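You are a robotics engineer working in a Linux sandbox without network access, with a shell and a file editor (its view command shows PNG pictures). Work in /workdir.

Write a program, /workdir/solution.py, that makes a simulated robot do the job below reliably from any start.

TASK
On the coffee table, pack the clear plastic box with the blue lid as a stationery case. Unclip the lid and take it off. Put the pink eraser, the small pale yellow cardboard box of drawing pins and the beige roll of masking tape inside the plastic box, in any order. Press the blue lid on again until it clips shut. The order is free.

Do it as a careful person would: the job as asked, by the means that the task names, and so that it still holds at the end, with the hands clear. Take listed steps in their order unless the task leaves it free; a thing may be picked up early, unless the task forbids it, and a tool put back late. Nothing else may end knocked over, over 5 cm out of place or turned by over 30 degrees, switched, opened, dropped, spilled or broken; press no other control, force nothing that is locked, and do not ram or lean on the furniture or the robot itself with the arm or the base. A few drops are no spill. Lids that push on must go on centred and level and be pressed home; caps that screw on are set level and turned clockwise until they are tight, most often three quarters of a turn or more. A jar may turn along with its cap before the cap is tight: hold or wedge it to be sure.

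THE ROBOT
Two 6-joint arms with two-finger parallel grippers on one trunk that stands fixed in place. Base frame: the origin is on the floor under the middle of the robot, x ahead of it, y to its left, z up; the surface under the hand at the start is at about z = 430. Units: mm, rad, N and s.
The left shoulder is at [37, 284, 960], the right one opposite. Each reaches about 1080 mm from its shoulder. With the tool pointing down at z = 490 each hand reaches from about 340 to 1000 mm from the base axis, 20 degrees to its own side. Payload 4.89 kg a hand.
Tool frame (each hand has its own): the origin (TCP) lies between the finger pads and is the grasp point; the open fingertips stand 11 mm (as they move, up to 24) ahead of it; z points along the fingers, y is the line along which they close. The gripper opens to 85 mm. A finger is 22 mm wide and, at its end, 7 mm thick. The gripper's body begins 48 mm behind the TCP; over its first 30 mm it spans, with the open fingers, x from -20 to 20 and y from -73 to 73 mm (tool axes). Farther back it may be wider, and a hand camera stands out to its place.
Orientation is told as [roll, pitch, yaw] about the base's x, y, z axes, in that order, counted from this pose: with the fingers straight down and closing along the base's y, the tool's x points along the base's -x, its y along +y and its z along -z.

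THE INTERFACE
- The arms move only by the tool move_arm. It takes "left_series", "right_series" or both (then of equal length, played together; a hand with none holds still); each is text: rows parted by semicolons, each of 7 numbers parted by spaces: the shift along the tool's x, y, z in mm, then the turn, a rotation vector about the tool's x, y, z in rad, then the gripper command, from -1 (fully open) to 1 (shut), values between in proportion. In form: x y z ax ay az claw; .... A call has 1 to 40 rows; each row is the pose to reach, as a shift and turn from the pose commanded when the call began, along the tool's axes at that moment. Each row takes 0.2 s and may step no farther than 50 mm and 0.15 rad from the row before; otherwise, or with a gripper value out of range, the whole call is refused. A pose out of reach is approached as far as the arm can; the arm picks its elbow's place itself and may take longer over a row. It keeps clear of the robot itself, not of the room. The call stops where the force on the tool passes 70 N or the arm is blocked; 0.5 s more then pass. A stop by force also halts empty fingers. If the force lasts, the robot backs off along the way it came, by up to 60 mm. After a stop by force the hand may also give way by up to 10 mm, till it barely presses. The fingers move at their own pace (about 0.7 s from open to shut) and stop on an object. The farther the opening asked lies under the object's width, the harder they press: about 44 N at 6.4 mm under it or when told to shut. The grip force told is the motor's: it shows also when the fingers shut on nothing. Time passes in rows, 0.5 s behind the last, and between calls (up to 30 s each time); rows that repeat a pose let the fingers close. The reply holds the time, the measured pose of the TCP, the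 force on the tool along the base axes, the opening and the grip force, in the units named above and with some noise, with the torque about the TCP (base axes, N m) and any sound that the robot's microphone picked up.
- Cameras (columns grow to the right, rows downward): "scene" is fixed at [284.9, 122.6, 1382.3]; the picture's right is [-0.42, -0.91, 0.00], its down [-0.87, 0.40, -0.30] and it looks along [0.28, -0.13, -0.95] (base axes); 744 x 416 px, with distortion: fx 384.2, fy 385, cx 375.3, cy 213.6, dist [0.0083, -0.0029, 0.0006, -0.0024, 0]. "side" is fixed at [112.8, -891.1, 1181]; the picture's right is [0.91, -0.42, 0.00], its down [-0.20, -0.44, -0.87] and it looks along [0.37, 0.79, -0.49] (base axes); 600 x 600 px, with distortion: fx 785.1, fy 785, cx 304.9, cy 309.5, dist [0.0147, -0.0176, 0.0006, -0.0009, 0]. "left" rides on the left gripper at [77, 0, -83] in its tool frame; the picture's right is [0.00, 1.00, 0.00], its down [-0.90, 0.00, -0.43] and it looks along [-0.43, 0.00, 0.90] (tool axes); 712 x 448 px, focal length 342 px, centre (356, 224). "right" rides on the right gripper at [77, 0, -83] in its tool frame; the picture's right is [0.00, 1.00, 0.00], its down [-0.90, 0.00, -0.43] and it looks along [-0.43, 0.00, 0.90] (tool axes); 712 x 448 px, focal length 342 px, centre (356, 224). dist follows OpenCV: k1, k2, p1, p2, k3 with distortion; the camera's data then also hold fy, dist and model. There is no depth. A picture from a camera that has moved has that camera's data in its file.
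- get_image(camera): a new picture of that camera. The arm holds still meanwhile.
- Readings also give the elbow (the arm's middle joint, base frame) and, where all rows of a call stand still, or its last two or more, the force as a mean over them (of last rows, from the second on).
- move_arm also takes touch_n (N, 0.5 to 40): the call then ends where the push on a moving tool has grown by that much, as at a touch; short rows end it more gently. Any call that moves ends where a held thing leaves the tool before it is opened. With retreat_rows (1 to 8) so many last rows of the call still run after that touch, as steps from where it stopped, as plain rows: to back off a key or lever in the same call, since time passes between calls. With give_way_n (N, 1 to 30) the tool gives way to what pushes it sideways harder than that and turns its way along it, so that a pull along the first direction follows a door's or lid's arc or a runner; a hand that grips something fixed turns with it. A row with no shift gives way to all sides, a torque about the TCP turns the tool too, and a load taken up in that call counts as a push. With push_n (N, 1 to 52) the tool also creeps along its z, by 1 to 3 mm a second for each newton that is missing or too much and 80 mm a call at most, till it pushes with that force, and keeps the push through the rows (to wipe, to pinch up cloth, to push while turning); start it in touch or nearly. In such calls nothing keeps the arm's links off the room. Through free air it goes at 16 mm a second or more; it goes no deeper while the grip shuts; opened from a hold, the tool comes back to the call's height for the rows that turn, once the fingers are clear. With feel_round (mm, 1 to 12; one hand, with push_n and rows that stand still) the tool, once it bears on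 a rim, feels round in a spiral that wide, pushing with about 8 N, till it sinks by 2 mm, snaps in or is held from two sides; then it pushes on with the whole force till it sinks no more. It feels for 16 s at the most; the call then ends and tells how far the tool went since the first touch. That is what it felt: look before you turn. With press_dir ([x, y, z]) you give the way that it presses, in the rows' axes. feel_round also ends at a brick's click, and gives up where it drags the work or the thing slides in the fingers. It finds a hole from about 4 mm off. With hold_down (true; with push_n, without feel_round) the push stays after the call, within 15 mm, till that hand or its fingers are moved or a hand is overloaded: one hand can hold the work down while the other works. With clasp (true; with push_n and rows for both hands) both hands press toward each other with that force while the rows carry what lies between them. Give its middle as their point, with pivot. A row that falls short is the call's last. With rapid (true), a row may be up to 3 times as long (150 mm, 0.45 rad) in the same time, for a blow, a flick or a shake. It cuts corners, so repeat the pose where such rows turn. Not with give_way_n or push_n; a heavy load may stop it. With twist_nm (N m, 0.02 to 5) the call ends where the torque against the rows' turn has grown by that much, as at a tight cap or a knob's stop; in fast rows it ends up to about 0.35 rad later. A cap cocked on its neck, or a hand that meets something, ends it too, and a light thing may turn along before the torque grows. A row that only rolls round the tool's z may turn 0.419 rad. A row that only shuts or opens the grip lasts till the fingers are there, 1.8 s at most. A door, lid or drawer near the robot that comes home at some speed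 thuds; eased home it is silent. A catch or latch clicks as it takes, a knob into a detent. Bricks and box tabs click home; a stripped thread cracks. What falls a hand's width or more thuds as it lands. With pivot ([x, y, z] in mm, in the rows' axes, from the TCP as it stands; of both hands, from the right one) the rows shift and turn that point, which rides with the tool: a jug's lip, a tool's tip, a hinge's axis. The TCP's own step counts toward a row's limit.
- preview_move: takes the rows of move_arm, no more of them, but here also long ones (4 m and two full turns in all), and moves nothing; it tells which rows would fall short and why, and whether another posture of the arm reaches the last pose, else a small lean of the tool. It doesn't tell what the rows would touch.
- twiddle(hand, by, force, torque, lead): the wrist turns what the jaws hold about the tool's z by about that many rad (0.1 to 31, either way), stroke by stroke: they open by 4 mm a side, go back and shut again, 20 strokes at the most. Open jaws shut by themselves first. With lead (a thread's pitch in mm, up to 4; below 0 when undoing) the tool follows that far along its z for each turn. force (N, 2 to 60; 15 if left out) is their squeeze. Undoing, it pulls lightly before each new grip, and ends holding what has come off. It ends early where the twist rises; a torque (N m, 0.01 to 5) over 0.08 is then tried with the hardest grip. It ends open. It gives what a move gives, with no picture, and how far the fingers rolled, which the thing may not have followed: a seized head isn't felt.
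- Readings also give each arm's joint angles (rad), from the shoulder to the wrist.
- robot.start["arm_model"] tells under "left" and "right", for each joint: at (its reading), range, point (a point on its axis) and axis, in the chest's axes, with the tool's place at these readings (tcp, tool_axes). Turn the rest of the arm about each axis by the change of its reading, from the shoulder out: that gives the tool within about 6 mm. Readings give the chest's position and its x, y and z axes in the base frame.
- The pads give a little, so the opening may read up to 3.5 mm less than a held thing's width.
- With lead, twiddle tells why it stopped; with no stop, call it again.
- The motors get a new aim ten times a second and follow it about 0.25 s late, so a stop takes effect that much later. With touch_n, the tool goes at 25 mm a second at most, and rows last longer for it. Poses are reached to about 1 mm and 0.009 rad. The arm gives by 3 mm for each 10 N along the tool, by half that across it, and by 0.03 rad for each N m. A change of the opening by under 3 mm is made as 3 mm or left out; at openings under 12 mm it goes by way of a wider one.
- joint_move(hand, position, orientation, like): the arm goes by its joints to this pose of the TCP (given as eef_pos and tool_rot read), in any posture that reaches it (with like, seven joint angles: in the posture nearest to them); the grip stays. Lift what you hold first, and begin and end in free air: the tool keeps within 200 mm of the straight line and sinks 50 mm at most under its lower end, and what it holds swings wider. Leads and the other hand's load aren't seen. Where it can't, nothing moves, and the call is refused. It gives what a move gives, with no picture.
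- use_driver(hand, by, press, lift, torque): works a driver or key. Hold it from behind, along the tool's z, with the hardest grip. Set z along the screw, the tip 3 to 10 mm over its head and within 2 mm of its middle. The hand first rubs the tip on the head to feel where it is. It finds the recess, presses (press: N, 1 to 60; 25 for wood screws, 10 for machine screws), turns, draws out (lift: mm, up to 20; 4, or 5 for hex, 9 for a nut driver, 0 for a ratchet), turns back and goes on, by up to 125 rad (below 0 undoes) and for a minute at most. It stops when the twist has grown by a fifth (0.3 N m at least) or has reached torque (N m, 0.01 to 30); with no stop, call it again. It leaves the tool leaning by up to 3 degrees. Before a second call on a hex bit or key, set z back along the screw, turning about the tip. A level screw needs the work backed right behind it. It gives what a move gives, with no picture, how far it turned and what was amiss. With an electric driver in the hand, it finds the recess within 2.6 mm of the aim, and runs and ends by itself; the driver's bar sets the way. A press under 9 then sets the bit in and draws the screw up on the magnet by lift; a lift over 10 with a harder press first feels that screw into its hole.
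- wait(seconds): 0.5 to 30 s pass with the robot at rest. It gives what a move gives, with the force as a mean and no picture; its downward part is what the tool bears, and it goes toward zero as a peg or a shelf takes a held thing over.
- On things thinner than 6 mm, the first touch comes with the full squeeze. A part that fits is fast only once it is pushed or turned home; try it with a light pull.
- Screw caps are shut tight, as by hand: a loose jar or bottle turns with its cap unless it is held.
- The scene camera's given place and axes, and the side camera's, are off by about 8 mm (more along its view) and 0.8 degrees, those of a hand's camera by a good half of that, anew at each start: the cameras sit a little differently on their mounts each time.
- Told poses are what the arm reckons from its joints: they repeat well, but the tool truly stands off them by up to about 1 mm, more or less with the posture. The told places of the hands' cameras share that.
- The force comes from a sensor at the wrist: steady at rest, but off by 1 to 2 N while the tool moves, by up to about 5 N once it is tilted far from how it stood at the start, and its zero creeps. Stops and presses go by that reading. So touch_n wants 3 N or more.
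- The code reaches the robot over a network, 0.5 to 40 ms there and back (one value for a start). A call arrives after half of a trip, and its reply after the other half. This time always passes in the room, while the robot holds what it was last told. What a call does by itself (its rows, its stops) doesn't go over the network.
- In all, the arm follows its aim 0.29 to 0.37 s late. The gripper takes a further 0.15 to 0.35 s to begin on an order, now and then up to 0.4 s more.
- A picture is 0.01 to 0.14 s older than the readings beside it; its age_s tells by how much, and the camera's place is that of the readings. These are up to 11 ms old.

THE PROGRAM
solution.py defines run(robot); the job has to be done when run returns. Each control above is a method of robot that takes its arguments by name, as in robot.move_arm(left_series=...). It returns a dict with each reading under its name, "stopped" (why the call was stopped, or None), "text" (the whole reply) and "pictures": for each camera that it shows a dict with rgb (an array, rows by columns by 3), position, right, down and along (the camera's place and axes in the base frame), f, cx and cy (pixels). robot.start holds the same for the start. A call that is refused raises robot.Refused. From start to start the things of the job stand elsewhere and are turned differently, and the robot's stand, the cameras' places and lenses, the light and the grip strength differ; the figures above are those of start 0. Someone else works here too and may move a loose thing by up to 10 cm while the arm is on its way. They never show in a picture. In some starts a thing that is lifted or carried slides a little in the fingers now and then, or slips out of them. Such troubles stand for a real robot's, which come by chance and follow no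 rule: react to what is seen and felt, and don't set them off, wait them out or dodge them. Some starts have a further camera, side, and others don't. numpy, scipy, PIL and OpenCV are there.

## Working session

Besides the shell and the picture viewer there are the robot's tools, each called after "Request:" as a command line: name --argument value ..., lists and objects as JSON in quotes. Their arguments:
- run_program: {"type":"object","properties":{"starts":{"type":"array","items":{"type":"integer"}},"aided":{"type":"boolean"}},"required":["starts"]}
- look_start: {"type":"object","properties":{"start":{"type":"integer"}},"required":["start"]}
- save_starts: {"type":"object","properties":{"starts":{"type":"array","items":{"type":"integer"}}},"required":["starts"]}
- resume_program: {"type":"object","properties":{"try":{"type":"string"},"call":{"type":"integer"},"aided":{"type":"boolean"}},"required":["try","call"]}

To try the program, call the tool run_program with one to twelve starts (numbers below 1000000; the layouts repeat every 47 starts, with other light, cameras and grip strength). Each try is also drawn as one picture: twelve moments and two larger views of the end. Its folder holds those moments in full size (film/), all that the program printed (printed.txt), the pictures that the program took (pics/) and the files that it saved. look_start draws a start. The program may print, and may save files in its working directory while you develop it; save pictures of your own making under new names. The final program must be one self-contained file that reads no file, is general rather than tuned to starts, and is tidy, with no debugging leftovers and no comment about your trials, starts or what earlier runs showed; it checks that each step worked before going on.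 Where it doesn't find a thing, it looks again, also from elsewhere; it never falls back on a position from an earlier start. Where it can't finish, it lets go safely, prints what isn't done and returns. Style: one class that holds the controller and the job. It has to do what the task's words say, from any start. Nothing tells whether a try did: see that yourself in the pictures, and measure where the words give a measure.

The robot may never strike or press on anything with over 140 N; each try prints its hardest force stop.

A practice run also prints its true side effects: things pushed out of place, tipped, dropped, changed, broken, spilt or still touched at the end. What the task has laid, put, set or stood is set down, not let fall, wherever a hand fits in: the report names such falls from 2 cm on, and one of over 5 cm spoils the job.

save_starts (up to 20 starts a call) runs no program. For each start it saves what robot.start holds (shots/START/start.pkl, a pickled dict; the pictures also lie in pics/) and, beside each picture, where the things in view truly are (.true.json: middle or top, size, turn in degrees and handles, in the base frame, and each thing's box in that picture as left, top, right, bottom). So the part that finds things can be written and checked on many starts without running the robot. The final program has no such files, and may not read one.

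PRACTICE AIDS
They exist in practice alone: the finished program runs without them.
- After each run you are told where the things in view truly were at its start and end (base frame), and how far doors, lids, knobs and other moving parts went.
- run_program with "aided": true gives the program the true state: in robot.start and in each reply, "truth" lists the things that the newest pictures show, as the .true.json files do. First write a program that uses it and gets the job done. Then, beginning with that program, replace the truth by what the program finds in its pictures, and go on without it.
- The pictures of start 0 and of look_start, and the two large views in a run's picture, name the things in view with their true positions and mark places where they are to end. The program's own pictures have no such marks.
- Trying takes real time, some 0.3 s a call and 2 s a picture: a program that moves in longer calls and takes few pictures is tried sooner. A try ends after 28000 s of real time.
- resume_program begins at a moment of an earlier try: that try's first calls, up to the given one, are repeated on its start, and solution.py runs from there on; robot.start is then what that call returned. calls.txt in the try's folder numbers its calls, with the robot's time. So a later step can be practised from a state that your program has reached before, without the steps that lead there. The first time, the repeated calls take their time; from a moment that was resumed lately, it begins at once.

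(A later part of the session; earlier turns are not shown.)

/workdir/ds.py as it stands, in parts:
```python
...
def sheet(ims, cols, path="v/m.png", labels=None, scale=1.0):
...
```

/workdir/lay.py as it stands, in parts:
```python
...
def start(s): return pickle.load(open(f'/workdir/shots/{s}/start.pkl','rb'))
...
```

```bash
cd /workdir && cat dev/log.py dev/aid.py dev/vt.py ds.py ed.py lay.py build.sh dev/off.py dev/v3.py dev/v4.py dev/v5.py; ls runs; ls shots | head -70 | tr '\n' ' '; ls shots/1 shots/1/pics
```

```text
class Dev(StationeryPacker):
    NAMES = {ERASER: "pink eraser", PINS: "drawing pin box", TAPE: "masking tape roll", BOX: "food box", LID: "lid"}

    def __init__(self, robot):
        self.truth, self.log, self.tag = {}, [], "start"
        super().__init__(robot)
        self.learn(robot.start)

    def learn(self, reply):
        self.fresh = {t["name"]: t for t in reply.get("truth") or [] if "centre" in t}
        self.truth.update(self.fresh)

    def note(self, reply):
        super().note(reply)
        for line in reply["text"].splitlines():
            if line.startswith(("heard", "left hand out", "right hand out")) or (line.startswith("stopped") and "as was asked" not in line):
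                print("   t%.1f" % reply["time"], line[:170])

    def shoot(self, camera):
        reply = self.robot.get_image(camera=camera)
        self.learn(reply)
        return self.view_of(camera, reply["pictures"][camera])

    def view_of(self, camera, picture):
        view = super().view_of(camera, picture)
        import sys
        frames, f = [], sys._getframe()
        while f:
            frames.append(f.f_code.co_name + (":" + str(f.f_locals["name"]) if "name" in f.f_locals and f.f_code.co_name in ("confirm", "inspect", "search") else "")); f = f.f_back
        view["truth"] = self.fresh
        if camera in HANDS and self.load[camera]: view["grasp"] = self.grasp[camera]
        self.log.append(dict({k: v for k, v in view.items() if k != "rgb"}, png=cv2.imencode(".png", view["rgb"])[1], stack=frames[:8],
                             place=dict(self.place), packed=list(self.packed), clipped=self.clipped, mount=dict(self.mount), time=self.reading["time"]))
        return view

    def true_pose(self, name, table=None):
        t = (self.truth if table is None else table).get(self.NAMES[name])
        return t and self.flat(*t["centre"][:2], t["foot_top_z"][1], np.radians(t["yaw"]))

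    def tell(self, label):
        box = self.true_pose(BOX)
        if box is None:
            return
        if box[:3, 0] @ self.place.get(BOX, box)[:3, 0] < 0:
            box = box @ self.flat(0, 0, 0, np.pi)
        text = "box %s y%d" % (box[:2, 3], np.degrees(self.yaw(box)))
        for name in (LID, TAPE, ERASER, PINS):
            t = self.truth.get(self.NAMES[name])
            if t:
                rel = np.linalg.inv(box) @ self.true_pose(name)
                text += " | %s (%.0f %.0f) y%.0f t%d z%.0f-%.0f" % (name[:4], *rel[:2, 3], np.degrees(self.yaw(rel)), t["tilt"], *t["foot_top_z"])
        print("t%.0f" % self.reading["time"], label, text)

    def save(self):
        import pickle
        pickle.dump(self.log, open("views.pkl", "wb"))


class Aided(Dev):
    def locate(self, name, view, near=None):
        pose = self.true_pose(name, view["truth"])
        if pose is None and name == LID and self.clipped and "food box" in view["truth"]:
            return self.raised(self.true_pose(BOX, view["truth"]), 7)
        if pose is not None and name != BOX and view["truth"][self.NAMES[name]]["tilt"] > 3:
            print("   TILTED", view["truth"][self.NAMES[name]])
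        return pose

    def find_tray(self, views):
        box = self.true_pose(BOX) @ self.flat(0, 0, 0, np.pi)
        self.table = box
        return self.apply(box, (48, -420, 0))[:2]

    def on_table(self, points):
        local = self.apply(np.linalg.inv(self.table), points)
        return local[:, 0].min() > (-250 if self.table[0, 3] > 880 else -175) and local[:, 0].max() < 215 and local[:, 1].max() < 270

    def put_in(self, hand):
        name = self.load[hand]
        super().put_in(hand)
        self.travel(hand, self.raised(self.aim[hand], 50), OPEN)
        self.shoot(hand)
        self.tell("after " + name)

    def grip(self, hand, name, grasp, width, opening):
        super().grip(hand, name, grasp, width, opening)
        print("t%.0f" % self.reading["time"], "grip", hand, name, "gap", self.gap(hand), self.reading[hand + "_gripper_force"])

    def check_lid_in_hand(self, hand):
        super().check_lid_in_hand(hand)
        want = self.tool(hand) @ np.linalg.inv(self.grasp[hand])
        t = self.truth["lid"]
        print("   lid in hand: expected", want[:3, 3].round(1), "true", t["centre"], t["foot_top_z"], t["tilt"])

    def guarded(self, hand, goal, touch=4.0, step=5.0):
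        left = super().guarded(hand, goal, touch, step)
        if left:
            import sys
            print("   touch in", sys._getframe(1).f_code.co_name, hand, "left %.1f" % left, self.tool(hand)[:3, 3].round(1))
        return left

    def press_lid(self):
        self.tell("laid")
        super().press_lid()


def run(robot):
    job = Aided(robot)
    try:
        job.run()
        job.tell("end")
    finally:
        job.save()
"""Offline harness: a packer that can rebuild logged views."""
import sys,glob,pickle,time,numpy as np
sys.path.insert(0,'/workdir')
exec(''.join(open(f).read() for f in sorted(glob.glob('/workdir/src/[a-g]_*.py'))))
import ds
from lay import start
np.set_printoptions(precision=1,suppress=True,linewidth=200)
MOUNTS=pickle.load(open("/workdir/dev/mounts.pkl","rb"))
class Off(StationeryPacker):
    def __init__(s):
        class R: start=start(0)
        super().__init__(R)
    def tool(s,h): return s.v["tool"] if hasattr(s,"v") and "tool" in s.v else super().tool(h)
    def gap(s,h): return s.v["gap"]
    def use(s,v,mount=True):
        s.v=v; run=v["id"].split(":")[0]
        if mount:
            s.mount={h:m for h,m in MOUNTS[run].items()} if run in MOUNTS else dict(v["mount"])
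        s.clipped=v["clipped"]; s.packed=list(v["packed"]); s.place=dict(v["place"])
        s.load={h:(v.get("load") if h==v["camera"] else None) for h in HANDS}
        if v.get("load"): s.grasp={v["camera"]:v["grasp"]}
        ds.rgb(v); return s.view_of(v["camera"],v)
    def true(s,v,name):
        t=v["truth"].get(ds.NAMES[name])
        return t and s.flat(*t["centre"][:2],t["foot_top_z"][1],np.radians(t["yaw"]))
    def err(s,name,p,t):
        d=np.linalg.inv(t)@p; y=(np.degrees(s.yaw(d))+90)%180-90
        return np.array([*d[:3,3],0 if name==TAPE else y])
    def draw(s,v,view,name,look,place,im=None,col=(0,255,0)):
        im=v["rgb"].copy() if im is None else im
        e=s.edges(view,name,look,place,3)
        for q in np.vstack([s.project(view,s.apply(place,p)) for p in s.shape(name,look)]): cv2.circle(im,tuple(np.int32(q*8)),6,(255,0,0),-1,16,3)
        for q in e[1]: cv2.circle(im,tuple(np.int32(q*8)),8,col,-1,16,3)
        return im
"""Dataset of logged views."""
import glob, pickle, numpy as np, cv2
NAMES = {"eraser": "pink eraser", "box of pins": "drawing pin box", "masking tape": "masking tape roll", "box": "food box", "lid": "lid"}
def runs(pat="02[1-9]"):
    return sorted(glob.glob(f"/workdir/runs/{pat}_start*/views.pkl"))
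def load(path):
    vs = pickle.load(open(path, "rb"))
    for i, v in enumerate(vs):
        v["id"] = path.split("/")[-2] + ":%d" % i
    return vs
def rgb(v):
    if "rgb" not in v: v["rgb"] = cv2.imdecode(v["png"], 1)
    return v["rgb"]
def get(id):
    r, i = id.split(":"); v = load(f"/workdir/runs/{r}/views.pkl")[int(i)]; rgb(v); return v
def sheet(ims, cols, path="v/m.png", labels=None, scale=1.0):
    ims = [cv2.resize(im, None, fx=scale, fy=scale, interpolation=cv2.INTER_AREA if scale < 1 else cv2.INTER_NEAREST) for im in ims]
    h = max(i.shape[0] for i in ims); w = max(i.shape[1] for i in ims)
    out = np.zeros((h * ((len(ims) + cols - 1) // cols), w * cols, 3), np.uint8)
    for k, im in enumerate(ims):
        if im.ndim == 2: im = np.dstack([im] * 3)
        im = np.ascontiguousarray(im)
        if labels: cv2.putText(im, labels[k], (2, 11), 0, 0.38, (0, 0, 0), 3); cv2.putText(im, labels[k], (2, 11), 0, 0.38, (255, 255, 0), 1)
        out[k // cols * h:k // cols * h + im.shape[0], k % cols * w:k % cols * w + im.shape[1]] = im
    cv2.imwrite(path, out[..., ::-1])
def sub(p,a,b,cnt=1):
    s=open(p).read(); assert a in s,(p,a); open(p,'w').write(s.replace(a,b))
def between(p,a,b,new):
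    s=open(p).read(); i=s.index(a); j=s.index(b,i) if b else len(s); open(p,'w').write(s[:i]+new+s[j:])
H,G,M,S,L,P,J=('src/'+n+'.py' for n in 'a_head b_geom c_move d_see e_look f_plan g_job'.split())
import json,pickle,glob,numpy as np
def truth(s):
    th={}
    for f in glob.glob(f'/workdir/shots/{s}/pics/*.true.json'):
        for t in json.load(open(f))['things']:
            if 'centre' in t: th[t['name']]=t
    return th
def start(s): return pickle.load(open(f'/workdir/shots/{s}/start.pkl','rb'))
if __name__=='__main__':
    import cv2
    im=np.full((900,1400,3),255,np.uint8)
    def px(u,v): return (int(800-v*1.5),int(500-u*1.5))
    def rect(u,v,a,l,w,col):
        e=np.array([np.cos(a),np.sin(a)]);f=np.array([-e[1],e[0]])
        P=[px(*(np.array([u,v])+i*e*l/2+j*f*w/2)) for i,j in((1,1),(1,-1),(-1,-1),(-1,1))]
        cv2.polylines(im,[np.array(P)],True,col,1)
    rect(0,0,0,170,98,(255,0,0))
    cv2.circle(im,px(48,-420),int(166*1.5),(100,100,100),1)
    for s in range(47):
        th=truth(s); b=th['food box']; a=np.radians(b['yaw']+180); c=np.array(b['centre'][:2])
        u=np.array([np.cos(a),np.sin(a)]); v=np.array([-u[1],u[0]])
        for n,col in(('pink eraser',(200,0,200)),('drawing pin box',(0,150,150)),('masking tape roll',(0,0,0))):
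            t=th[n]; d=np.array(t['centre'][:2])-c
            if n[0]=='m': cv2.circle(im,px(d@u,d@v),39,col,1)
            else: rect(d@u,d@v,np.radians(t['yaw'])-a,*t['size'][:2],col)
            cv2.putText(im,str(s),(px(d@u,d@v)[0]-8,px(d@u,d@v)[1]+4),0,0.4,col,1)
    cv2.imwrite('v/lay.png',im)
#!/bin/bash
cd /workdir
cat src/[a-g]_*.py "$@" > solution.py
python -c "import ast;ast.parse(open('solution.py').read())"
import sys,pickle,numpy as np
sys.path.insert(0,'/workdir')
import glob
exec(''.join(open(f).read() for f in sorted(glob.glob('/workdir/src/[a-g]*.py')))+open('/workdir/dev/log.py').read()+open('/workdir/dev/aid.py').read())
from lay import truth,start
np.set_printoptions(precision=1,suppress=True,linewidth=200)
def job(s,cls=None):
    class R: start=start(s%47)
    j=(cls or Aided)(R); j.truth=truth(s%47); j.tray=j.find_tray([])
    j.put(BOX,j.table)
    for n in (TAPE,ERASER,PINS): j.put(n,j.true_pose(n))
    return j
"""Scores locate on all logged hand views; prints misses, false finds and errors."""
exec(open('/workdir/dev/vt.py').read())
import collections
j=Off(); rows=[]
part=int(sys.argv[1]); pat=sys.argv[2] if len(sys.argv)>2 else "02[1-9]"
for r in ds.runs(pat)[part::2]:
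    al=ds.load(r)
    box=j.true(al[0],BOX)
    if box is None or r.split("/")[-2] not in MOUNTS and not al[-1]["mount"]["left"].any(): continue
    if box[:3,0]@(1,1,0)<0: box=box@j.flat(0,0,0,np.pi)
    j.tray=j.apply(box,(48,-420,0))[:2]
    for v in al:
        if v["camera"] not in HANDS or v["time"]<1 or v["load"]: continue
        view=j.use(v); j.lost=set()
        for n in (BOX,LID):
            if j.true(v,n) is not None: j.place[n]=j.true(v,n)
        for n in SIZE:
            if n==BOX and (j.clipped or j.place[LID][2,3]>480): continue
            t=j.true(v,n); vis=0
            if t is not None: vis=j.edges(view,n,LOOKS[n][0],t,3)[3]
            t0=time.time(); found=sorted([(*e,LOOKS[n][0]) for e in j.sightings(view,n,LOOKS[n][0],None)],key=lambda e:-e[0]); dt=time.time()-t0
            rows.append(dict(id=v["id"],name=n,vis=vis,stack=v["stack"],dt=dt,packed=n in j.packed,true=t,tilt=v["truth"].get(ds.NAMES[n],{}).get("tilt"),lidz=j.place[LID][2,3] if LID in j.place else 0,
                dist=None if t is None else np.linalg.norm(t[:3,3]-v["told"][:3,3]),found=[(s,None if t is None else j.err(n,p,t),p,LOOKS[n].index(l)) for s,p,l in found]))
        v.pop("rgb")
pickle.dump(rows,open(f"/workdir/dev/rows{part}.pkl","wb"))
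import pickle,numpy as np,collections
np.set_printoptions(precision=2,suppress=True,linewidth=200)
rows=sum((pickle.load(open(f"/workdir/dev/rows{k}.pkl","rb")) for k in (0,1)),[])
for n in sorted({r["name"] for r in rows}):
    R=[r for r in rows if r["name"]==n]; print("==",n,len(R),"time %.2f"%np.mean([r["dt"] for r in R]))
    hit=lambda e: e is not None and np.hypot(e[0],e[1])<12 and abs(e[2])<8 and abs(e[3])<15
    for packed in (False,True):
        V=[r for r in R if r["vis"]>0.85 and r["packed"]==packed and not r["tilt"] and r["dist"]<480 and not(packed and r["lidz"]>480)]
        if not V: continue
        sc=np.array([max([f[0] for f in r["found"] if hit(f[1])],default=0) for r in V])
        E=np.array([r["found"][0][1] for r in V if r["found"] and hit(r["found"][0][1]) and r["dist"]<260])
        print(" packed" if packed else " free",len(V),"true score pct",np.percentile(sc,[0,1,5,25,50]),"near err50/95/max",np.percentile(np.hypot(E[:,0],E[:,1]),[50,95,100]),"yaw",np.percentile(abs(E[:,3]),[50,95,100]))
        print("   low:",[(V[i]["id"],round(float(sc[i]),2)) for i in np.argsort(sc)[:7]])
    F=sorted([(round(float(f[0]),2),r["id"],round(float(r["vis"]),1),None if f[1] is None else int(np.hypot(*f[1][:2]))) for r in R for f in r["found"][:1] if not hit(f[1])],key=lambda e:-e[0])
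    print(" false",[int(sum(f[0]>t for f in F)) for t in (.3,.4,.5,.6)],F[:10])
"""Shows the best sighting: args id/name[/near]"""
exec(open('/workdir/dev/vt.py').read())
j=Off(); ims=[]; lab=[]
K={"e":ERASER,"p":PINS,"t":TAPE,"b":BOX,"l":LID}
for a in sys.argv[2:]:
    id,n,*near=a.split("/"); n=K[n]
    al=ds.load(f"/workdir/runs/{id.split(':')[0]}/views.pkl"); v=al[int(id.split(':')[1])]
    box=j.true(al[0],BOX)
    if box[:3,0]@(1,1,0)<0: box=box@j.flat(0,0,0,np.pi)
    j.tray=j.apply(box,(48,-420,0))[:2]
    view=j.use(v); j.lost=set()
    for m in (BOX,LID):
        if j.true(v,m) is not None: j.place[m]=j.true(v,m)
    t=j.true(v,n); im=v["rgb"].copy()
    found=sorted([(*e,l) for l in LOOKS[n][:1] for e in j.sightings(view,n,l,j.place[n][:3,3] if near else None)],key=lambda e:-e[0])
    if t is not None:
        sc,p=j.fit(view,n,LOOKS[n][0],t,SLIDING,.55); print(a,"from truth %.2f"%sc,j.err(n,p,t),j.plausible(view,n,LOOKS[n][0],p,True),[(round(float(f[0]),2),LOOKS[n].index(f[2])) for f in found]); j.draw(v,view,n,LOOKS[n][0],p,im,(0,255,255))
    if found: j.draw(v,view,n,found[0][2],found[0][1],im)
    ims.append(im); lab.append(a+" %.2f"%(found[0][0] if found else 0))
ds.sheet(ims,3,labels=lab,scale=float(sys.argv[1]))
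004_start3
005_start3
006_start3
007_start0
008_start0
009_start0
010_start0
010_start7
011_start3
011_start7
012_start3
012_start7
013_start0
013_start3
014_start0
014_start7
015_start0
015_start7
016_start0
016_start7
017_start0
017_start12
017_start3
017_start7
018_start0
018_start12
018_start3
018_start7
019_start7
020_start7
021_start1
021_start29
021_start34
021_start36
021_start46
021_start5
021_start8
021_start9
022_start1
022_start2
022_start30
022_start33
022_start36
022_start37
022_start41
022_start50
022_start76
022_start9
023_start0
023_start1
023_start12
023_start33
023_start36
023_start37
023_start46
023_start7
023_start9
0 1 10 11 12 13 14 15 16 17 18 19 2 20 21 22 23 24 25 26 27 28 29 3 30 31 32 33 34 35 36 37 38 39 4 40 41 42 43 44 45 46 47 48 49 5 50 51 52 53 54 55 56 57 58 59 6 7 8 9 shots/1:
pics
start.pkl

shots/1/pics:
000_left.json
000_left.png
000_left.true.json
000_right.json
000_right.png
000_right.true.json
000_scene.json
000_scene.png
000_scene.true.json
000_side.json
000_side.png
000_side.true.json
```

```bash
cd /workdir && python - <<'E'
import ds,cv2
from lay import start
ims=[];lab=[]
for s in (0,1,9,36,46,33,12,7,21,25,28,40):
    st=start(s); ims.append(st["pictures"]["scene"]["rgb"]); lab.append(f"{s} {list(st['pictures'])}")
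ds.sheet(ims,3,labels=lab,scale=0.8)
print([ (s,list(start(s)["pictures"])) for s in range(60) if "side" not in start(s)["pictures"]])
E
```

```text
[]
```

View /workdir/v/m.png

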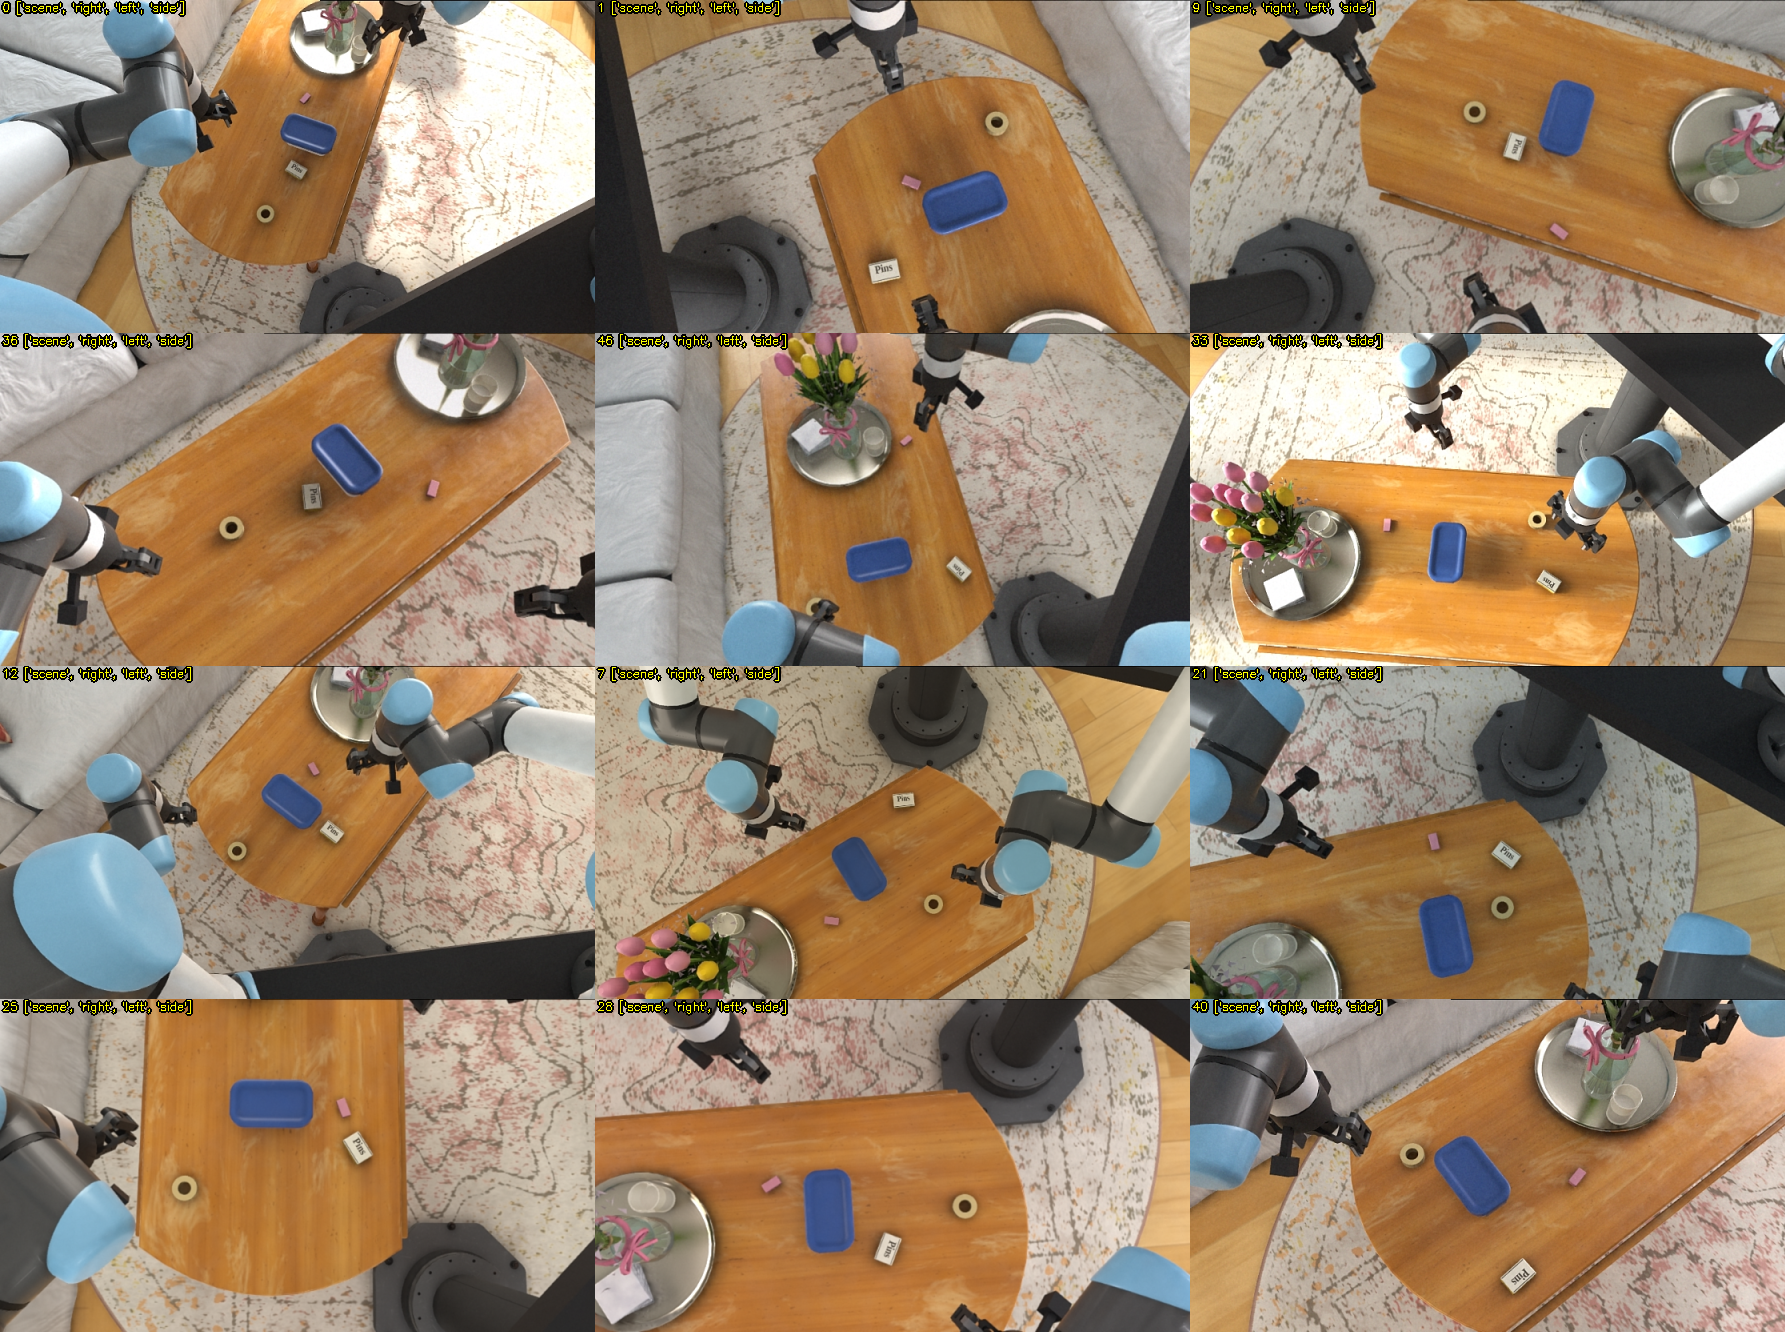

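```bash
cd /workdir && for d in runs/02[1-3]_*; do echo "== $d"; grep -E "Trying|Giving|TILTED|out of|lid in hand|thud" $d/printed.txt | cut -c1-190; done | head -220
```

```text
== runs/021_start1
Trying again: the fingers met something on their way round the box.
Trying again: the fingers met something on their way round the box.
Trying again: the fingers met something on their way round the box.
Trying again: the fingers met something on their way round the box.
Trying again: the fingers met something on their way round the box.
Trying again: the fingers met something on their way round the box.
Giving up: the fingers met something on their way round the box. Not done: take the lid off, pack the masking tape, pack the eraser, pack the box of pins, clip the lid on, put the box back.
== runs/021_start29
Trying again: the fingers met something on their way round the box.
Trying again: the fingers met something on their way round the box.
   lid in hand: expected [795.1 115.5 533.8] true [794.0, 115.0, 525.0] [516.0, 533.0] 0
Trying again: the box of pins has moved.
Trying again: the box of pins has moved.
   lid in hand: expected [664.6 101.1 530.1] true [664.0, 101.0, 521.0] [512.0, 529.0] 0
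== runs/021_start34
   lid in hand: expected [845.  -17.6 532.8] true [845.0, -17.0, 524.0] [515.0, 533.0] 0
Trying again: the masking tape has moved.
Trying again: the masking tape has moved.
   lid in hand: expected [799.9 -42.4 529.7] true [799.0, -42.0, 520.0] [512.0, 529.0] 0
== runs/021_start36
== runs/021_start46
Trying again: the left arm was stopped on its way.
   lid in hand: expected [484.6 276.2 534.4] true [485.0, 276.0, 525.0] [516.0, 534.0] 0
   lid in hand: expected [691.5 128.4 530.6] true [691.0, 128.0, 522.0] [513.0, 531.0] 0
== runs/021_start5
   lid in hand: expected [707.7  17.1 533.5] true [707.0, 17.0, 525.0] [516.0, 534.0] 0
   lid in hand: expected [ 884.3 -167.4  529.6] true [884.0, -166.0, 521.0] [512.0, 530.0] 1
== runs/021_start8
   lid in hand: expected [724.2  46.5 534.4] true [724.0, 46.0, 526.0] [516.0, 536.0] 1
   lid in hand: expected [ 901.3 -138.9  528.9] true [901.0, -139.0, 519.0] [511.0, 528.0] 0
== runs/021_start9
== runs/022_start1
   t109.7 left hand out of reach, approached as far as the arm can: row 5 (row 5: the arm would meet the other arm; short by 6.0 mm and 0.0 rad)
Trying again: the left arm was stopped on its way.
   t110.6 right hand out of reach, approached as far as the arm can: row 1 (row 1: the arm would meet the other arm; short by 13.0 mm and 0.0 rad)
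   t111.5 right hand out of reach, approached as far as the arm can: row 1 (row 1: the arm would meet the other arm; short by 35.0 mm and 0.0 rad)
Trying again: the right arm was stopped on its way.
   t112.4 right hand out of reach, approached as far as the arm can: row 1 (row 1: the arm would meet the other arm; short by 13.0 mm and 0.0 rad)
   t113.4 right hand out of reach, approached as far as the arm can: row 1 (row 1: the arm would meet the other arm; short by 35.0 mm and 0.0 rad)
Trying again: the right arm was stopped on its way.
   t114.2 right hand out of reach, approached as far as the arm can: row 1 (row 1: the arm would meet the other arm; short by 13.0 mm and 0.0 rad)
   t115.2 right hand out of reach, approached as far as the arm can: row 1 (row 1: the arm would meet the other arm; short by 35.0 mm and 0.0 rad)
Trying again: the right arm was stopped on its way.
   t116.0 right hand out of reach, approached as far as the arm can: row 1 (row 1: the arm would meet the other arm; short by 13.0 mm and 0.0 rad)
   t117.0 right hand out of reach, approached as far as the arm can: row 1 (row 1: the arm would meet the other arm; short by 35.0 mm and 0.0 rad)
Trying again: the right arm was stopped on its way.
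   t117.8 right hand out of reach, approached as far as the arm can: row 1 (row 1: the arm would meet the other arm; short by 13.0 mm and 0.0 rad)
   t118.8 right hand out of reach, approached as far as the arm can: row 1 (row 1: the arm would meet the other arm; short by 35.0 mm and 0.0 rad)
Trying again: the right arm was stopped on its way.
Giving up: the right arm was stopped on its way. Not done: take the lid off, pack the masking tape, pack the eraser, pack the box of pins, clip the lid on, put the box back.
   t119.7 right hand out of reach, approached as far as the arm can: row 1 (row 1: the arm would meet the other arm; short by 13.0 mm and 0.0 rad)
   t120.6 right hand out of reach, approached as far as the arm can: row 1 (row 1: the arm would meet the other arm; short by 35.0 mm and 0.0 rad)
Trying again: the right arm was stopped on its way.
   t121.5 right hand out of reach, approached as far as the arm can: row 1 (row 1: the arm would meet the other arm; short by 13.0 mm and 0.0 rad)
   t122.4 right hand out of reach, approached as far as the arm can: row 1 (row 1: the arm would meet the other arm; short by 35.0 mm and 0.0 rad)
Trying again: the right arm was stopped on its way.
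   t123.3 right hand out of reach, approached as far as the arm can: row 1 (row 1: the arm would meet the other arm; short by 13.0 mm and 0.0 rad)
   t124.2 right hand out of reach, approached as far as the arm can: row 1 (row 1: the arm would meet the other arm; short by 35.0 mm and 0.0 rad)
Trying again: the right arm was stopped on its way.
   t125.1 right hand out of reach, approached as far as the arm can: row 1 (row 1: the arm would meet the other arm; short by 13.0 mm and 0.0 rad)
   t126.1 right hand out of reach, approached as far as the arm can: row 1 (row 1: the arm would meet the other arm; short by 35.0 mm and 0.0 rad)
Trying again: the right arm was stopped on its way.
   t127.0 right hand out of reach, approached as far as the arm can: row 1 (row 1: the arm would meet the other arm; short by 13.0 mm and 0.0 rad)
   t127.9 right hand out of reach, approached as far as the arm can: row 1 (row 1: the arm would meet the other arm; short by 35.0 mm and 0.0 rad)
Trying again: the right arm was stopped on its way.
   t128.8 right hand out of reach, approached as far as the arm can: row 1 (row 1: the arm would meet the other arm; short by 13.0 mm and 0.0 rad)
   t129.7 right hand out of reach, approached as far as the arm can: row 1 (row 1: the arm would meet the other arm; short by 35.0 mm and 0.0 rad)
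Trying again: the right arm was stopped on its way.
== runs/022_start2
   lid in hand: expected [552.6  71.5 534.3] true [553.0, 72.0, 525.0] [517.0, 534.0] 0
   lid in hand: expected [ 687.3 -154.   529.1] true [687.0, -154.0, 519.0] [510.0, 528.0] 0
== runs/022_start30
   lid in hand: expected [645.9 164.9 533.9] true [646.0, 165.0, 526.0] [517.0, 534.0] 0
Trying again: the box of pins has moved.
Trying again: the box of pins has moved.
   lid in hand: expected [851.8   9.7 529.5] true [853.0, 11.0, 521.0] [512.0, 530.0] 0
== runs/022_start33
   lid in hand: expected [709.3 113.9 534.2] true [709.0, 114.0, 525.0] [516.0, 534.0] 0
Trying again: the eraser has moved.
Trying again: the eraser has moved.
Trying again: no hand can take the eraser.
Trying again: no hand can take the eraser.
Trying again: no hand can take the eraser.
Trying again: no hand can take the eraser.
Giving up: no hand can take the eraser. Not done: pack the eraser, pack the box of pins, clip the lid on, put the box back.
== runs/022_start36
== runs/022_start37
   lid in hand: expected [697.6  27.5 534.3] true [697.0, 28.0, 525.0] [516.0, 534.0] 0
Trying again: the masking tape has moved.
   t160.9 left hand out of reach, approached as far as the arm can: row 4 (row 4: the arm is stretched; short by 4.0 mm and 0.017 rad)
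   t162.4 left hand out of reach, approached as far as the arm can: row 4 (row 4: joint 3 at its end (1 is at the shoulder); short by 6.0 mm and 0.0 rad)
   t163.9 left hand out of reach, approached as far as the arm can: row 4 (row 4: joint 3 at its end (1 is at the shoulder); short by 5.0 mm and 0.0 rad)
   lid in hand: expected [ 874.2 -155.7  530.3] true [875.0, -155.0, 521.0] [512.0, 531.0] 1
== runs/022_start41
   lid in hand: expected [693.5 143.  534.2] true [693.0, 143.0, 525.0] [516.0, 535.0] 1
   lid in hand: expected [856.9 -56.1 527.8] true [857.0, -56.0, 518.0] [509.0, 528.0] 1
== runs/022_start50
   lid in hand: expected [708.3  17.2 533.8] true [708.0, 17.0, 525.0] [516.0, 534.0] 0
   lid in hand: expected [ 871.  -152.8  530.2] true [872.0, -153.0, 522.0] [513.0, 531.0] 0
== runs/022_start76
   lid in hand: expected [793.6 111.2 533.9] true [794.0, 111.0, 525.0] [515.0, 534.0] 1
   lid in hand: expected [663.4 100.3 529.7] true [661.0, 100.0, 521.0] [512.0, 530.0] 0
== runs/022_start9
Trying again: the box stands where the hands cannot open it.
Trying again: the box stands where the hands cannot open it.
Trying again: the box stands where the hands cannot open it.
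Trying again: the box stands where the hands cannot open it.
Trying again: the box stands where the hands cannot open it.
Trying again: the box stands where the hands cannot open it.
Giving up: the box stands where the hands cannot open it. Not done: take the lid off, pack the masking tape, pack the eraser, pack the box of pins, clip the lid on, put the box back.
== runs/023_start0
   lid in hand: expected [630.  149.2 533.5] true [630.0, 149.0, 523.0] [511.0, 535.0] 2
Trying again: the left arm was stopped on its way.
   TILTED {'name': 'lid', 'centre': [794.0, -79.0, 438.0], 'size': [170.0, 98.0, 17.0], 'yaw': -109.0, 'tilt': 180, 'foot_top_z': [430.0, 447.0]}
   TILTED {'name': 'lid', 'centre': [794.0, -79.0, 438.0], 'size': [170.0, 98.0, 17.0], 'yaw': -109.0, 'tilt': 180, 'foot_top_z': [430.0, 447.0]}
Trying again: no hand can take the lid.
   TILTED {'name': 'lid', 'centre': [794.0, -79.0, 438.0], 'size': [170.0, 98.0, 17.0], 'yaw': -109.0, 'tilt': 180, 'foot_top_z': [430.0, 447.0]}
Trying again: no hand can take the lid.
   TILTED {'name': 'lid', 'centre': [794.0, -79.0, 438.0], 'size': [170.0, 98.0, 17.0], 'yaw': -109.0, 'tilt': 180, 'foot_top_z': [430.0, 447.0]}
Trying again: no hand can take the lid.
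   TILTED {'name': 'lid', 'centre': [794.0, -79.0, 438.0], 'size': [170.0, 98.0, 17.0], 'yaw': -109.0, 'tilt': 180, 'foot_top_z': [430.0, 447.0]}
Trying again: no hand can take the lid.
   TILTED {'name': 'lid', 'centre': [794.0, -79.0, 438.0], 'size': [170.0, 98.0, 17.0], 'yaw': -109.0, 'tilt': 180, 'foot_top_z': [430.0, 447.0]}
Trying again: no hand can take the lid.
Giving up: no hand can take the lid. Not done: clip the lid on, put the box back.
== runs/023_start1
   lid in hand: expected [ 661.8 -180.9  533.3] true [661.0, -181.0, 525.0] [516.0, 533.0] 0
   lid in hand: expected [ 658.6 -135.4  529.9] true [660.0, -135.0, 521.0] [511.0, 530.0] 1
== runs/023_start12
   lid in hand: expected [434.5 192.3 534.4] true [434.0, 193.0, 526.0] [517.0, 535.0] 0
   lid in hand: expected [664.1  76.7 530.5] true [665.0, 78.0, 521.0] [512.0, 530.0] 0
== runs/023_start33
   lid in hand: expected [709.  114.5 534.6] true [709.0, 115.0, 526.0] [516.0, 535.0] 1
Trying again: the eraser has moved.
Trying again: the eraser has moved.
   lid in hand: expected [870.6 -84.3 529.6] true [871.0, -85.0, 521.0] [512.0, 530.0] 0
== runs/023_start36
   lid in hand: expected [ 684.3 -145.2  532.8] true [683.0, -145.0, 524.0] [515.0, 533.0] 0
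   lid in hand: expected [ 905.8 -144.4  529.1] true [904.0, -146.0, 520.0] [510.0, 529.0] 1
== runs/023_start37
   lid in hand: expected [698.3  27.1 534. ] true [698.0, 27.0, 525.0] [516.0, 534.0] 0
   lid in hand: expected [ 874.7 -156.1  529.9] true [875.0, -156.0, 521.0] [512.0, 530.0] 1
== runs/023_start46
Trying again: the left arm was stopped on its way.
   t136.1 heard: thud
Trying again: the lid is nowhere to be seen.
Trying again: the lid is nowhere to be seen.
Trying again: the lid is nowhere to be seen.
Trying again: the lid is nowhere to be seen.
Trying again: the lid is nowhere to be seen.
Giving up: the lid is nowhere to be seen. Not done: take the lid off, pack the masking tape, pack the eraser, pack the box of pins, clip the lid on, put the box back.
== runs/023_start7
   lid in hand: expected [635.9  56.1 534.6] true [636.0, 57.0, 525.0] [517.0, 534.0] 0
Trying again: the left arm was stopped on its way.
Trying again: the left arm was stopped on its way.
   lid in hand: expected [ 768.4 -141.4  529.9] true [768.0, -142.0, 520.0] [512.0, 529.0] 0
== runs/023_start9
   lid in hand: expected [900.9 155.6 532.8] true [901.0, 155.0, 524.0] [515.0, 533.0] 1
Trying again: the masking tape has moved.
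Trying again: the masking tape has moved.
Trying again: the left arm was stopped on its way.
Trying again: no hand can take the lid.
Trying again: no hand can take the lid.
Trying again: no hand can take the lid.
Trying again: no hand can take the lid.
Trying again: no hand can take the lid.
Trying again: no hand can take the lid.
Giving up: no hand can take the lid. Not done: clip the lid on, put the box back.
```

```bash
cd /workdir && for d in 021_start46 023_start46 023_start0 023_start7 023_start9; do echo "== $d"; cut -c1-210 runs/$d/printed.txt | grep -v TILTED | head -32; done; ls runs/023_start0; sed -n 1,12p runs/023_start0/calls.txt | cut -c1-200
```

```text
== 021_start46
   touch in pinch_lid left left 3.3 [578.8 215.2 516.3]
t79 grip left lid gap 12.2 34.6
t105 grip right box gap 78.1 34.5
   touch in pinch_lid left left 3.2 [565.6 189.2 516.2]
t118 grip left lid gap 12.2 35.1
   t120.7 heard: pop
   t126.9 stopped in row 8 (left hand): the held thing left the tool; the commanded pose is now the measured one
Trying again: the left arm was stopped on its way.
   touch in pinch_lid left left 3.3 [492.8 261.3 475.2]
t152 grip left lid gap 12.2 35.0
   lid in hand: expected [484.6 276.2 534.4] true [485.0, 276.0, 525.0] [516.0, 534.0] 0
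t177 grip left masking tape gap 51.5 20.4
   touch in put_in left left 1.5 [607.9 173.3 458.5]
t200 after masking tape box [613. 183.] y54 | lid (4 159) y-180 t0 z440-457 | mask (-44 -0) y156 t0 z434-452 | eras (-225 -339) y22 t0 z430-441 | box  (-197 102) y-67 t0 z430-450
t212 grip right eraser gap 19.5 7.1
t227 after eraser box [613. 183.] y54 | lid (4 159) y-180 t0 z440-457 | mask (-44 -0) y156 t0 z434-452 | eras (49 0) y90 t0 z434-445 | box  (-197 102) y-67 t0 z430-450
t242 grip left box of pins gap 39.7 6.6
   touch in put_in left left 3.5 [621.  194.6 466.9]
t255 after box of pins box [612. 181.] y56 | lid (9 159) y179 t0 z440-457 | mask (-44 1) y156 t0 z434-452 | eras (51 -1) y89 t0 z434-445 | box  (15 -1) y-91 t0 z434-454
   touch in pinch_lid left left 3.2 [449.4 301.9 475.1]
t268 grip left lid gap 12.2 35.1
   lid in hand: expected [691.5 128.4 530.6] true [691.0, 128.0, 522.0] [513.0, 531.0] 0
t292 laid box [613. 175.] y56 | lid (0 -0) y-180 t0 z482-499 | mask (-44 1) y157 t0 z434-452 | eras (50 0) y90 t0 z434-445 | box  (14 0) y-91 t0 z434-454
   touch in press_lid left left 5.3 [613.9 175.1 519. ]
   t304.0 heard: snap
t313 end box [613. 175.] y56 | lid (0 -0) y-180 t0 z481-498 | mask (-43 -0) y157 t0 z434-452 | eras (51 -1) y90 t0 z434-445 | box  (15 -1) y-91 t0 z434-454
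== 023_start46
   touch in pinch_lid left left 3.4 [578.8 215.3 516.4]
t79 grip left lid gap 12.2 35.1
t105 grip right box gap 77.1 34.4
   touch in pinch_lid left left 3.4 [560.5 189.1 516.4]
t118 grip left lid gap 12.2 35.1
   t120.7 heard: pop
   t134.2 stopped in row 8 (left hand): the held thing left the tool; the commanded pose is now the measured one
Trying again: the left arm was stopped on its way.
   t136.1 heard: thud
Trying again: the lid is nowhere to be seen.
Trying again: the lid is nowhere to be seen.
Trying again: the lid is nowhere to be seen.
Trying again: the lid is nowhere to be seen.
Trying again: the lid is nowhere to be seen.
Giving up: the lid is nowhere to be seen. Not done: take the lid off, pack the masking tape, pack the eraser, pack the box of pins, clip the lid on, put the box back.
t260 end box [610. 185.] y54 | lid (0 0) y-180 t0 z481-498 | mask (198 49) y-152 t0 z430-448 | eras (-225 -343) y22 t0 z430-441 | box  (-197 99) y-67 t0 z430-450
== 023_start0
t80 grip right box gap 76.8 43.5
   touch in pinch_lid left left 3.5 [596.3 -50.7 516.5]
t94 grip left lid gap 12.2 43.4
   t96.6 heard: pop
   lid in hand: expected [630.  149.2 533.5] true [630.0, 149.0, 523.0] [511.0, 535.0] 2
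   touch in set_down left left 0.6 [617.  101.1 478.5]
t131 grip left masking tape gap 52.1 21.6
t156 after masking tape box [642. -65.] y45 | lid (142 161) y-90 t0 z440-457 | mask (-44 1) y-98 t0 z434-452 | eras (66 -143) y71 t0 z430-441 | box  (2 112) y169 t0 z430-450
t170 grip right eraser gap 19.4 9.9
   touch in put_in right left 0.7 [669.6 -37.4 462.5]
t182 after eraser box [641. -65.] y45 | lid (143 160) y-90 t0 z440-457 | mask (-44 1) y-98 t0 z434-452 | eras (49 -1) y90 t0 z434-445 | box  (3 112) y169 t0 z430-450
t192 grip right box of pins gap 39.5 11.6
   touch in put_in right left 5.8 [648.6 -51.3 471. ]
t206 after box of pins box [641. -65.] y45 | lid (143 160) y-90 t0 z440-457 | mask (-44 1) y-98 t0 z434-452 | eras (49 -1) y90 t0 z434-445 | box  (15 -1) y90 t0 z434-454
   touch in pinch_lid left left 3.4 [598.  118.2 475.3]
t222 grip left lid gap 12.2 43.7
   t225.1 stopped in row 14 (left hand): the held thing left the tool; the commanded pose is now the measured one
Trying again: the left arm was stopped on its way.
Trying again: no hand can take the lid.
Trying again: no hand can take the lid.
Trying again: no hand can take the lid.
Trying again: no hand can take the lid.
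Trying again: no hand can take the lid.
Giving up: no hand can take the lid. Not done: clip the lid on, put the box back.
t242 end box [641. -65.] y45 | lid (98 -118) y-154 t180 z430-447 | mask (-44 1) y-98 t0 z434-452 | eras (49 -1) y90 t0 z434-445 | box  (15 -1) y90 t0 z434-454
== 023_start7
t82 grip right box gap 76.9 42.5
   touch in pinch_lid left left 3.7 [658.2 -58.8 516.7]
t95 grip left lid gap 12.0 43.0
   t98.1 heard: pop
   lid in hand: expected [635.9  56.1 534.6] true [636.0, 57.0, 525.0] [517.0, 534.0] 0
t133 grip left masking tape gap 51.7 21.4
   t134.8 stopped in row 6 (left hand): the held thing left the tool; the commanded pose is now the measured one
Trying again: the left arm was stopped on its way.
t148 grip left masking tape gap 52.1 20.5
t172 after masking tape box [702. -74.] y45 | lid (46 139) y-180 t0 z440-457 | mask (-44 -1) y-10 t0 z434-452 | eras (81 -140) y52 t0 z430-441 | box  (-103 209) y64 t0 z430-450
t186 grip right eraser gap 19.1 7.3
   touch in put_in right left 1.4 [729.6 -46.7 463.3]
t199 after eraser box [702. -74.] y45 | lid (46 139) y-180 t0 z440-457 | mask (-44 -1) y-10 t0 z434-452 | eras (49 1) y90 t0 z434-445 | box  (-103 209) y64 t0 z430-450
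t215 grip left box of pins gap 39.7 7.4
   touch in put_in left left 4.5 [713.  -63.6 467.8]
t227 after box of pins box [701. -76.] y45 | lid (48 140) y-180 t0 z440-457 | mask (-45 -1) y-10 t0 z434-452 | eras (48 1) y90 t0 z434-445 | box  (15 1) y90 t0 z434-454
   touch in pinch_lid left left 3.9 [604.8  86.9 475.7]
t241 grip left lid gap 12.0 42.6
   t241.9 stopped in row 4 (left hand): the held thing left the tool; the commanded pose is now the measured one
Trying again: the left arm was stopped on its way.
   touch in pinch_lid left left 3.8 [600.1  89.7 475.8]
t258 grip left lid gap 12.0 43.2
   lid in hand: expected [ 768.4 -141.4  529.9] true [768.0, -142.0, 520.0] [512.0, 529.0] 0
t281 laid box [700. -82.] y45 | lid (-0 0) y-180 t0 z482-499 | mask (-44 0) y-10 t0 z434-452 | eras (49 1) y90 t0 z434-445 | box  (15 1) y89 t0 z434-454
   touch in press_lid left left 5.9 [699.7 -82.2 519.7]
   t293.6 heard: snap
t304 end box [700. -82.] y45 | lid (-0 0) y-180 t0 z481-498 | mask (-43 -1) y-10 t0 z434-452 | eras (49 1) y90 t0 z434-445 | box  (15 1) y89 t0 z434-454
== 023_start9
t84 grip right box gap 77.2 42.1
t103 grip right box gap 76.9 42.2
   touch in pinch_lid left left 3.6 [781.  -44.3 516.6]
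t116 grip left lid gap 11.9 43.8
   t119.5 heard: pop
   lid in hand: expected [900.9 155.6 532.8] true [901.0, 155.0, 524.0] [515.0, 533.0] 1
Trying again: the masking tape has moved.
Trying again: the masking tape has moved.
t167 grip left masking tape gap 51.5 16.4
   t168.7 stopped in row 7 (left hand): the held thing left the tool; the commanded pose is now the measured one
Trying again: the left arm was stopped on its way.
t181 grip left masking tape gap 51.5 16.5
   touch in put_in left left 10.6 [816.9 -64.1 469.8]
t197 after masking tape box [829. -57.] y45 | lid (198 99) y91 t0 z440-457 | mask (-14 -0) y-9 t0 z434-452 | eras (-132 -52) y-110 t0 z430-441 | box  (26 104) y-180 t0 z430-450
t213 grip right eraser gap 19.1 10.7
   touch in put_in right left 2.2 [856.3 -28.7 463.9]
t226 after eraser box [829. -57.] y45 | lid (198 99) y91 t0 z440-457 | mask (-14 -0) y-9 t0 z434-452 | eras (49 -1) y-90 t0 z434-445 | box  (26 104) y-180 t0 z430-450
t239 grip left box of pins gap 59.7 7.2
t264 grip right box of pins gap 39.6 8.8
   touch in put_in right left 18.6 [839.2 -46.9 482. ]
t276 after box of pins box [829. -57.] y45 | lid (198 99) y91 t0 z440-457 | mask (-14 -0) y-9 t0 z434-452 | eras (49 -1) y-91 t0 z434-445 | box  (21 -1) y89 t51 z434-478
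Trying again: no hand can take the lid.
Trying again: no hand can take the lid.
Trying again: no hand can take the lid.
Trying again: no hand can take the lid.
Trying again: no hand can take the lid.
Trying again: no hand can take the lid.
Giving up: no hand can take the lid. Not done: clip the lid on, put the box back.
t292 end box [829. -57.] y45 | lid (198 99) y91 t0 z440-457 | mask (-14 -0) y-9 t0 z434-452 | eras (49 -1) y-91 t0 z434-445 | box  (21 -1) y89 t51 z434-478
calls.txt
film
film.png
pics
printed.txt
solution.py
views.pkl
1 2.4 s move_arm
2 4.6 s move_arm
3 4.6 s get_image
4 9.0 s move_arm
5 10.2 s move_arm
6 10.2 s get_image
7 13.7 s move_arm
8 14.8 s move_arm
9 14.8 s get_image
10 18.3 s move_arm
11 19.4 s move_arm
12 19.4 s get_image
```

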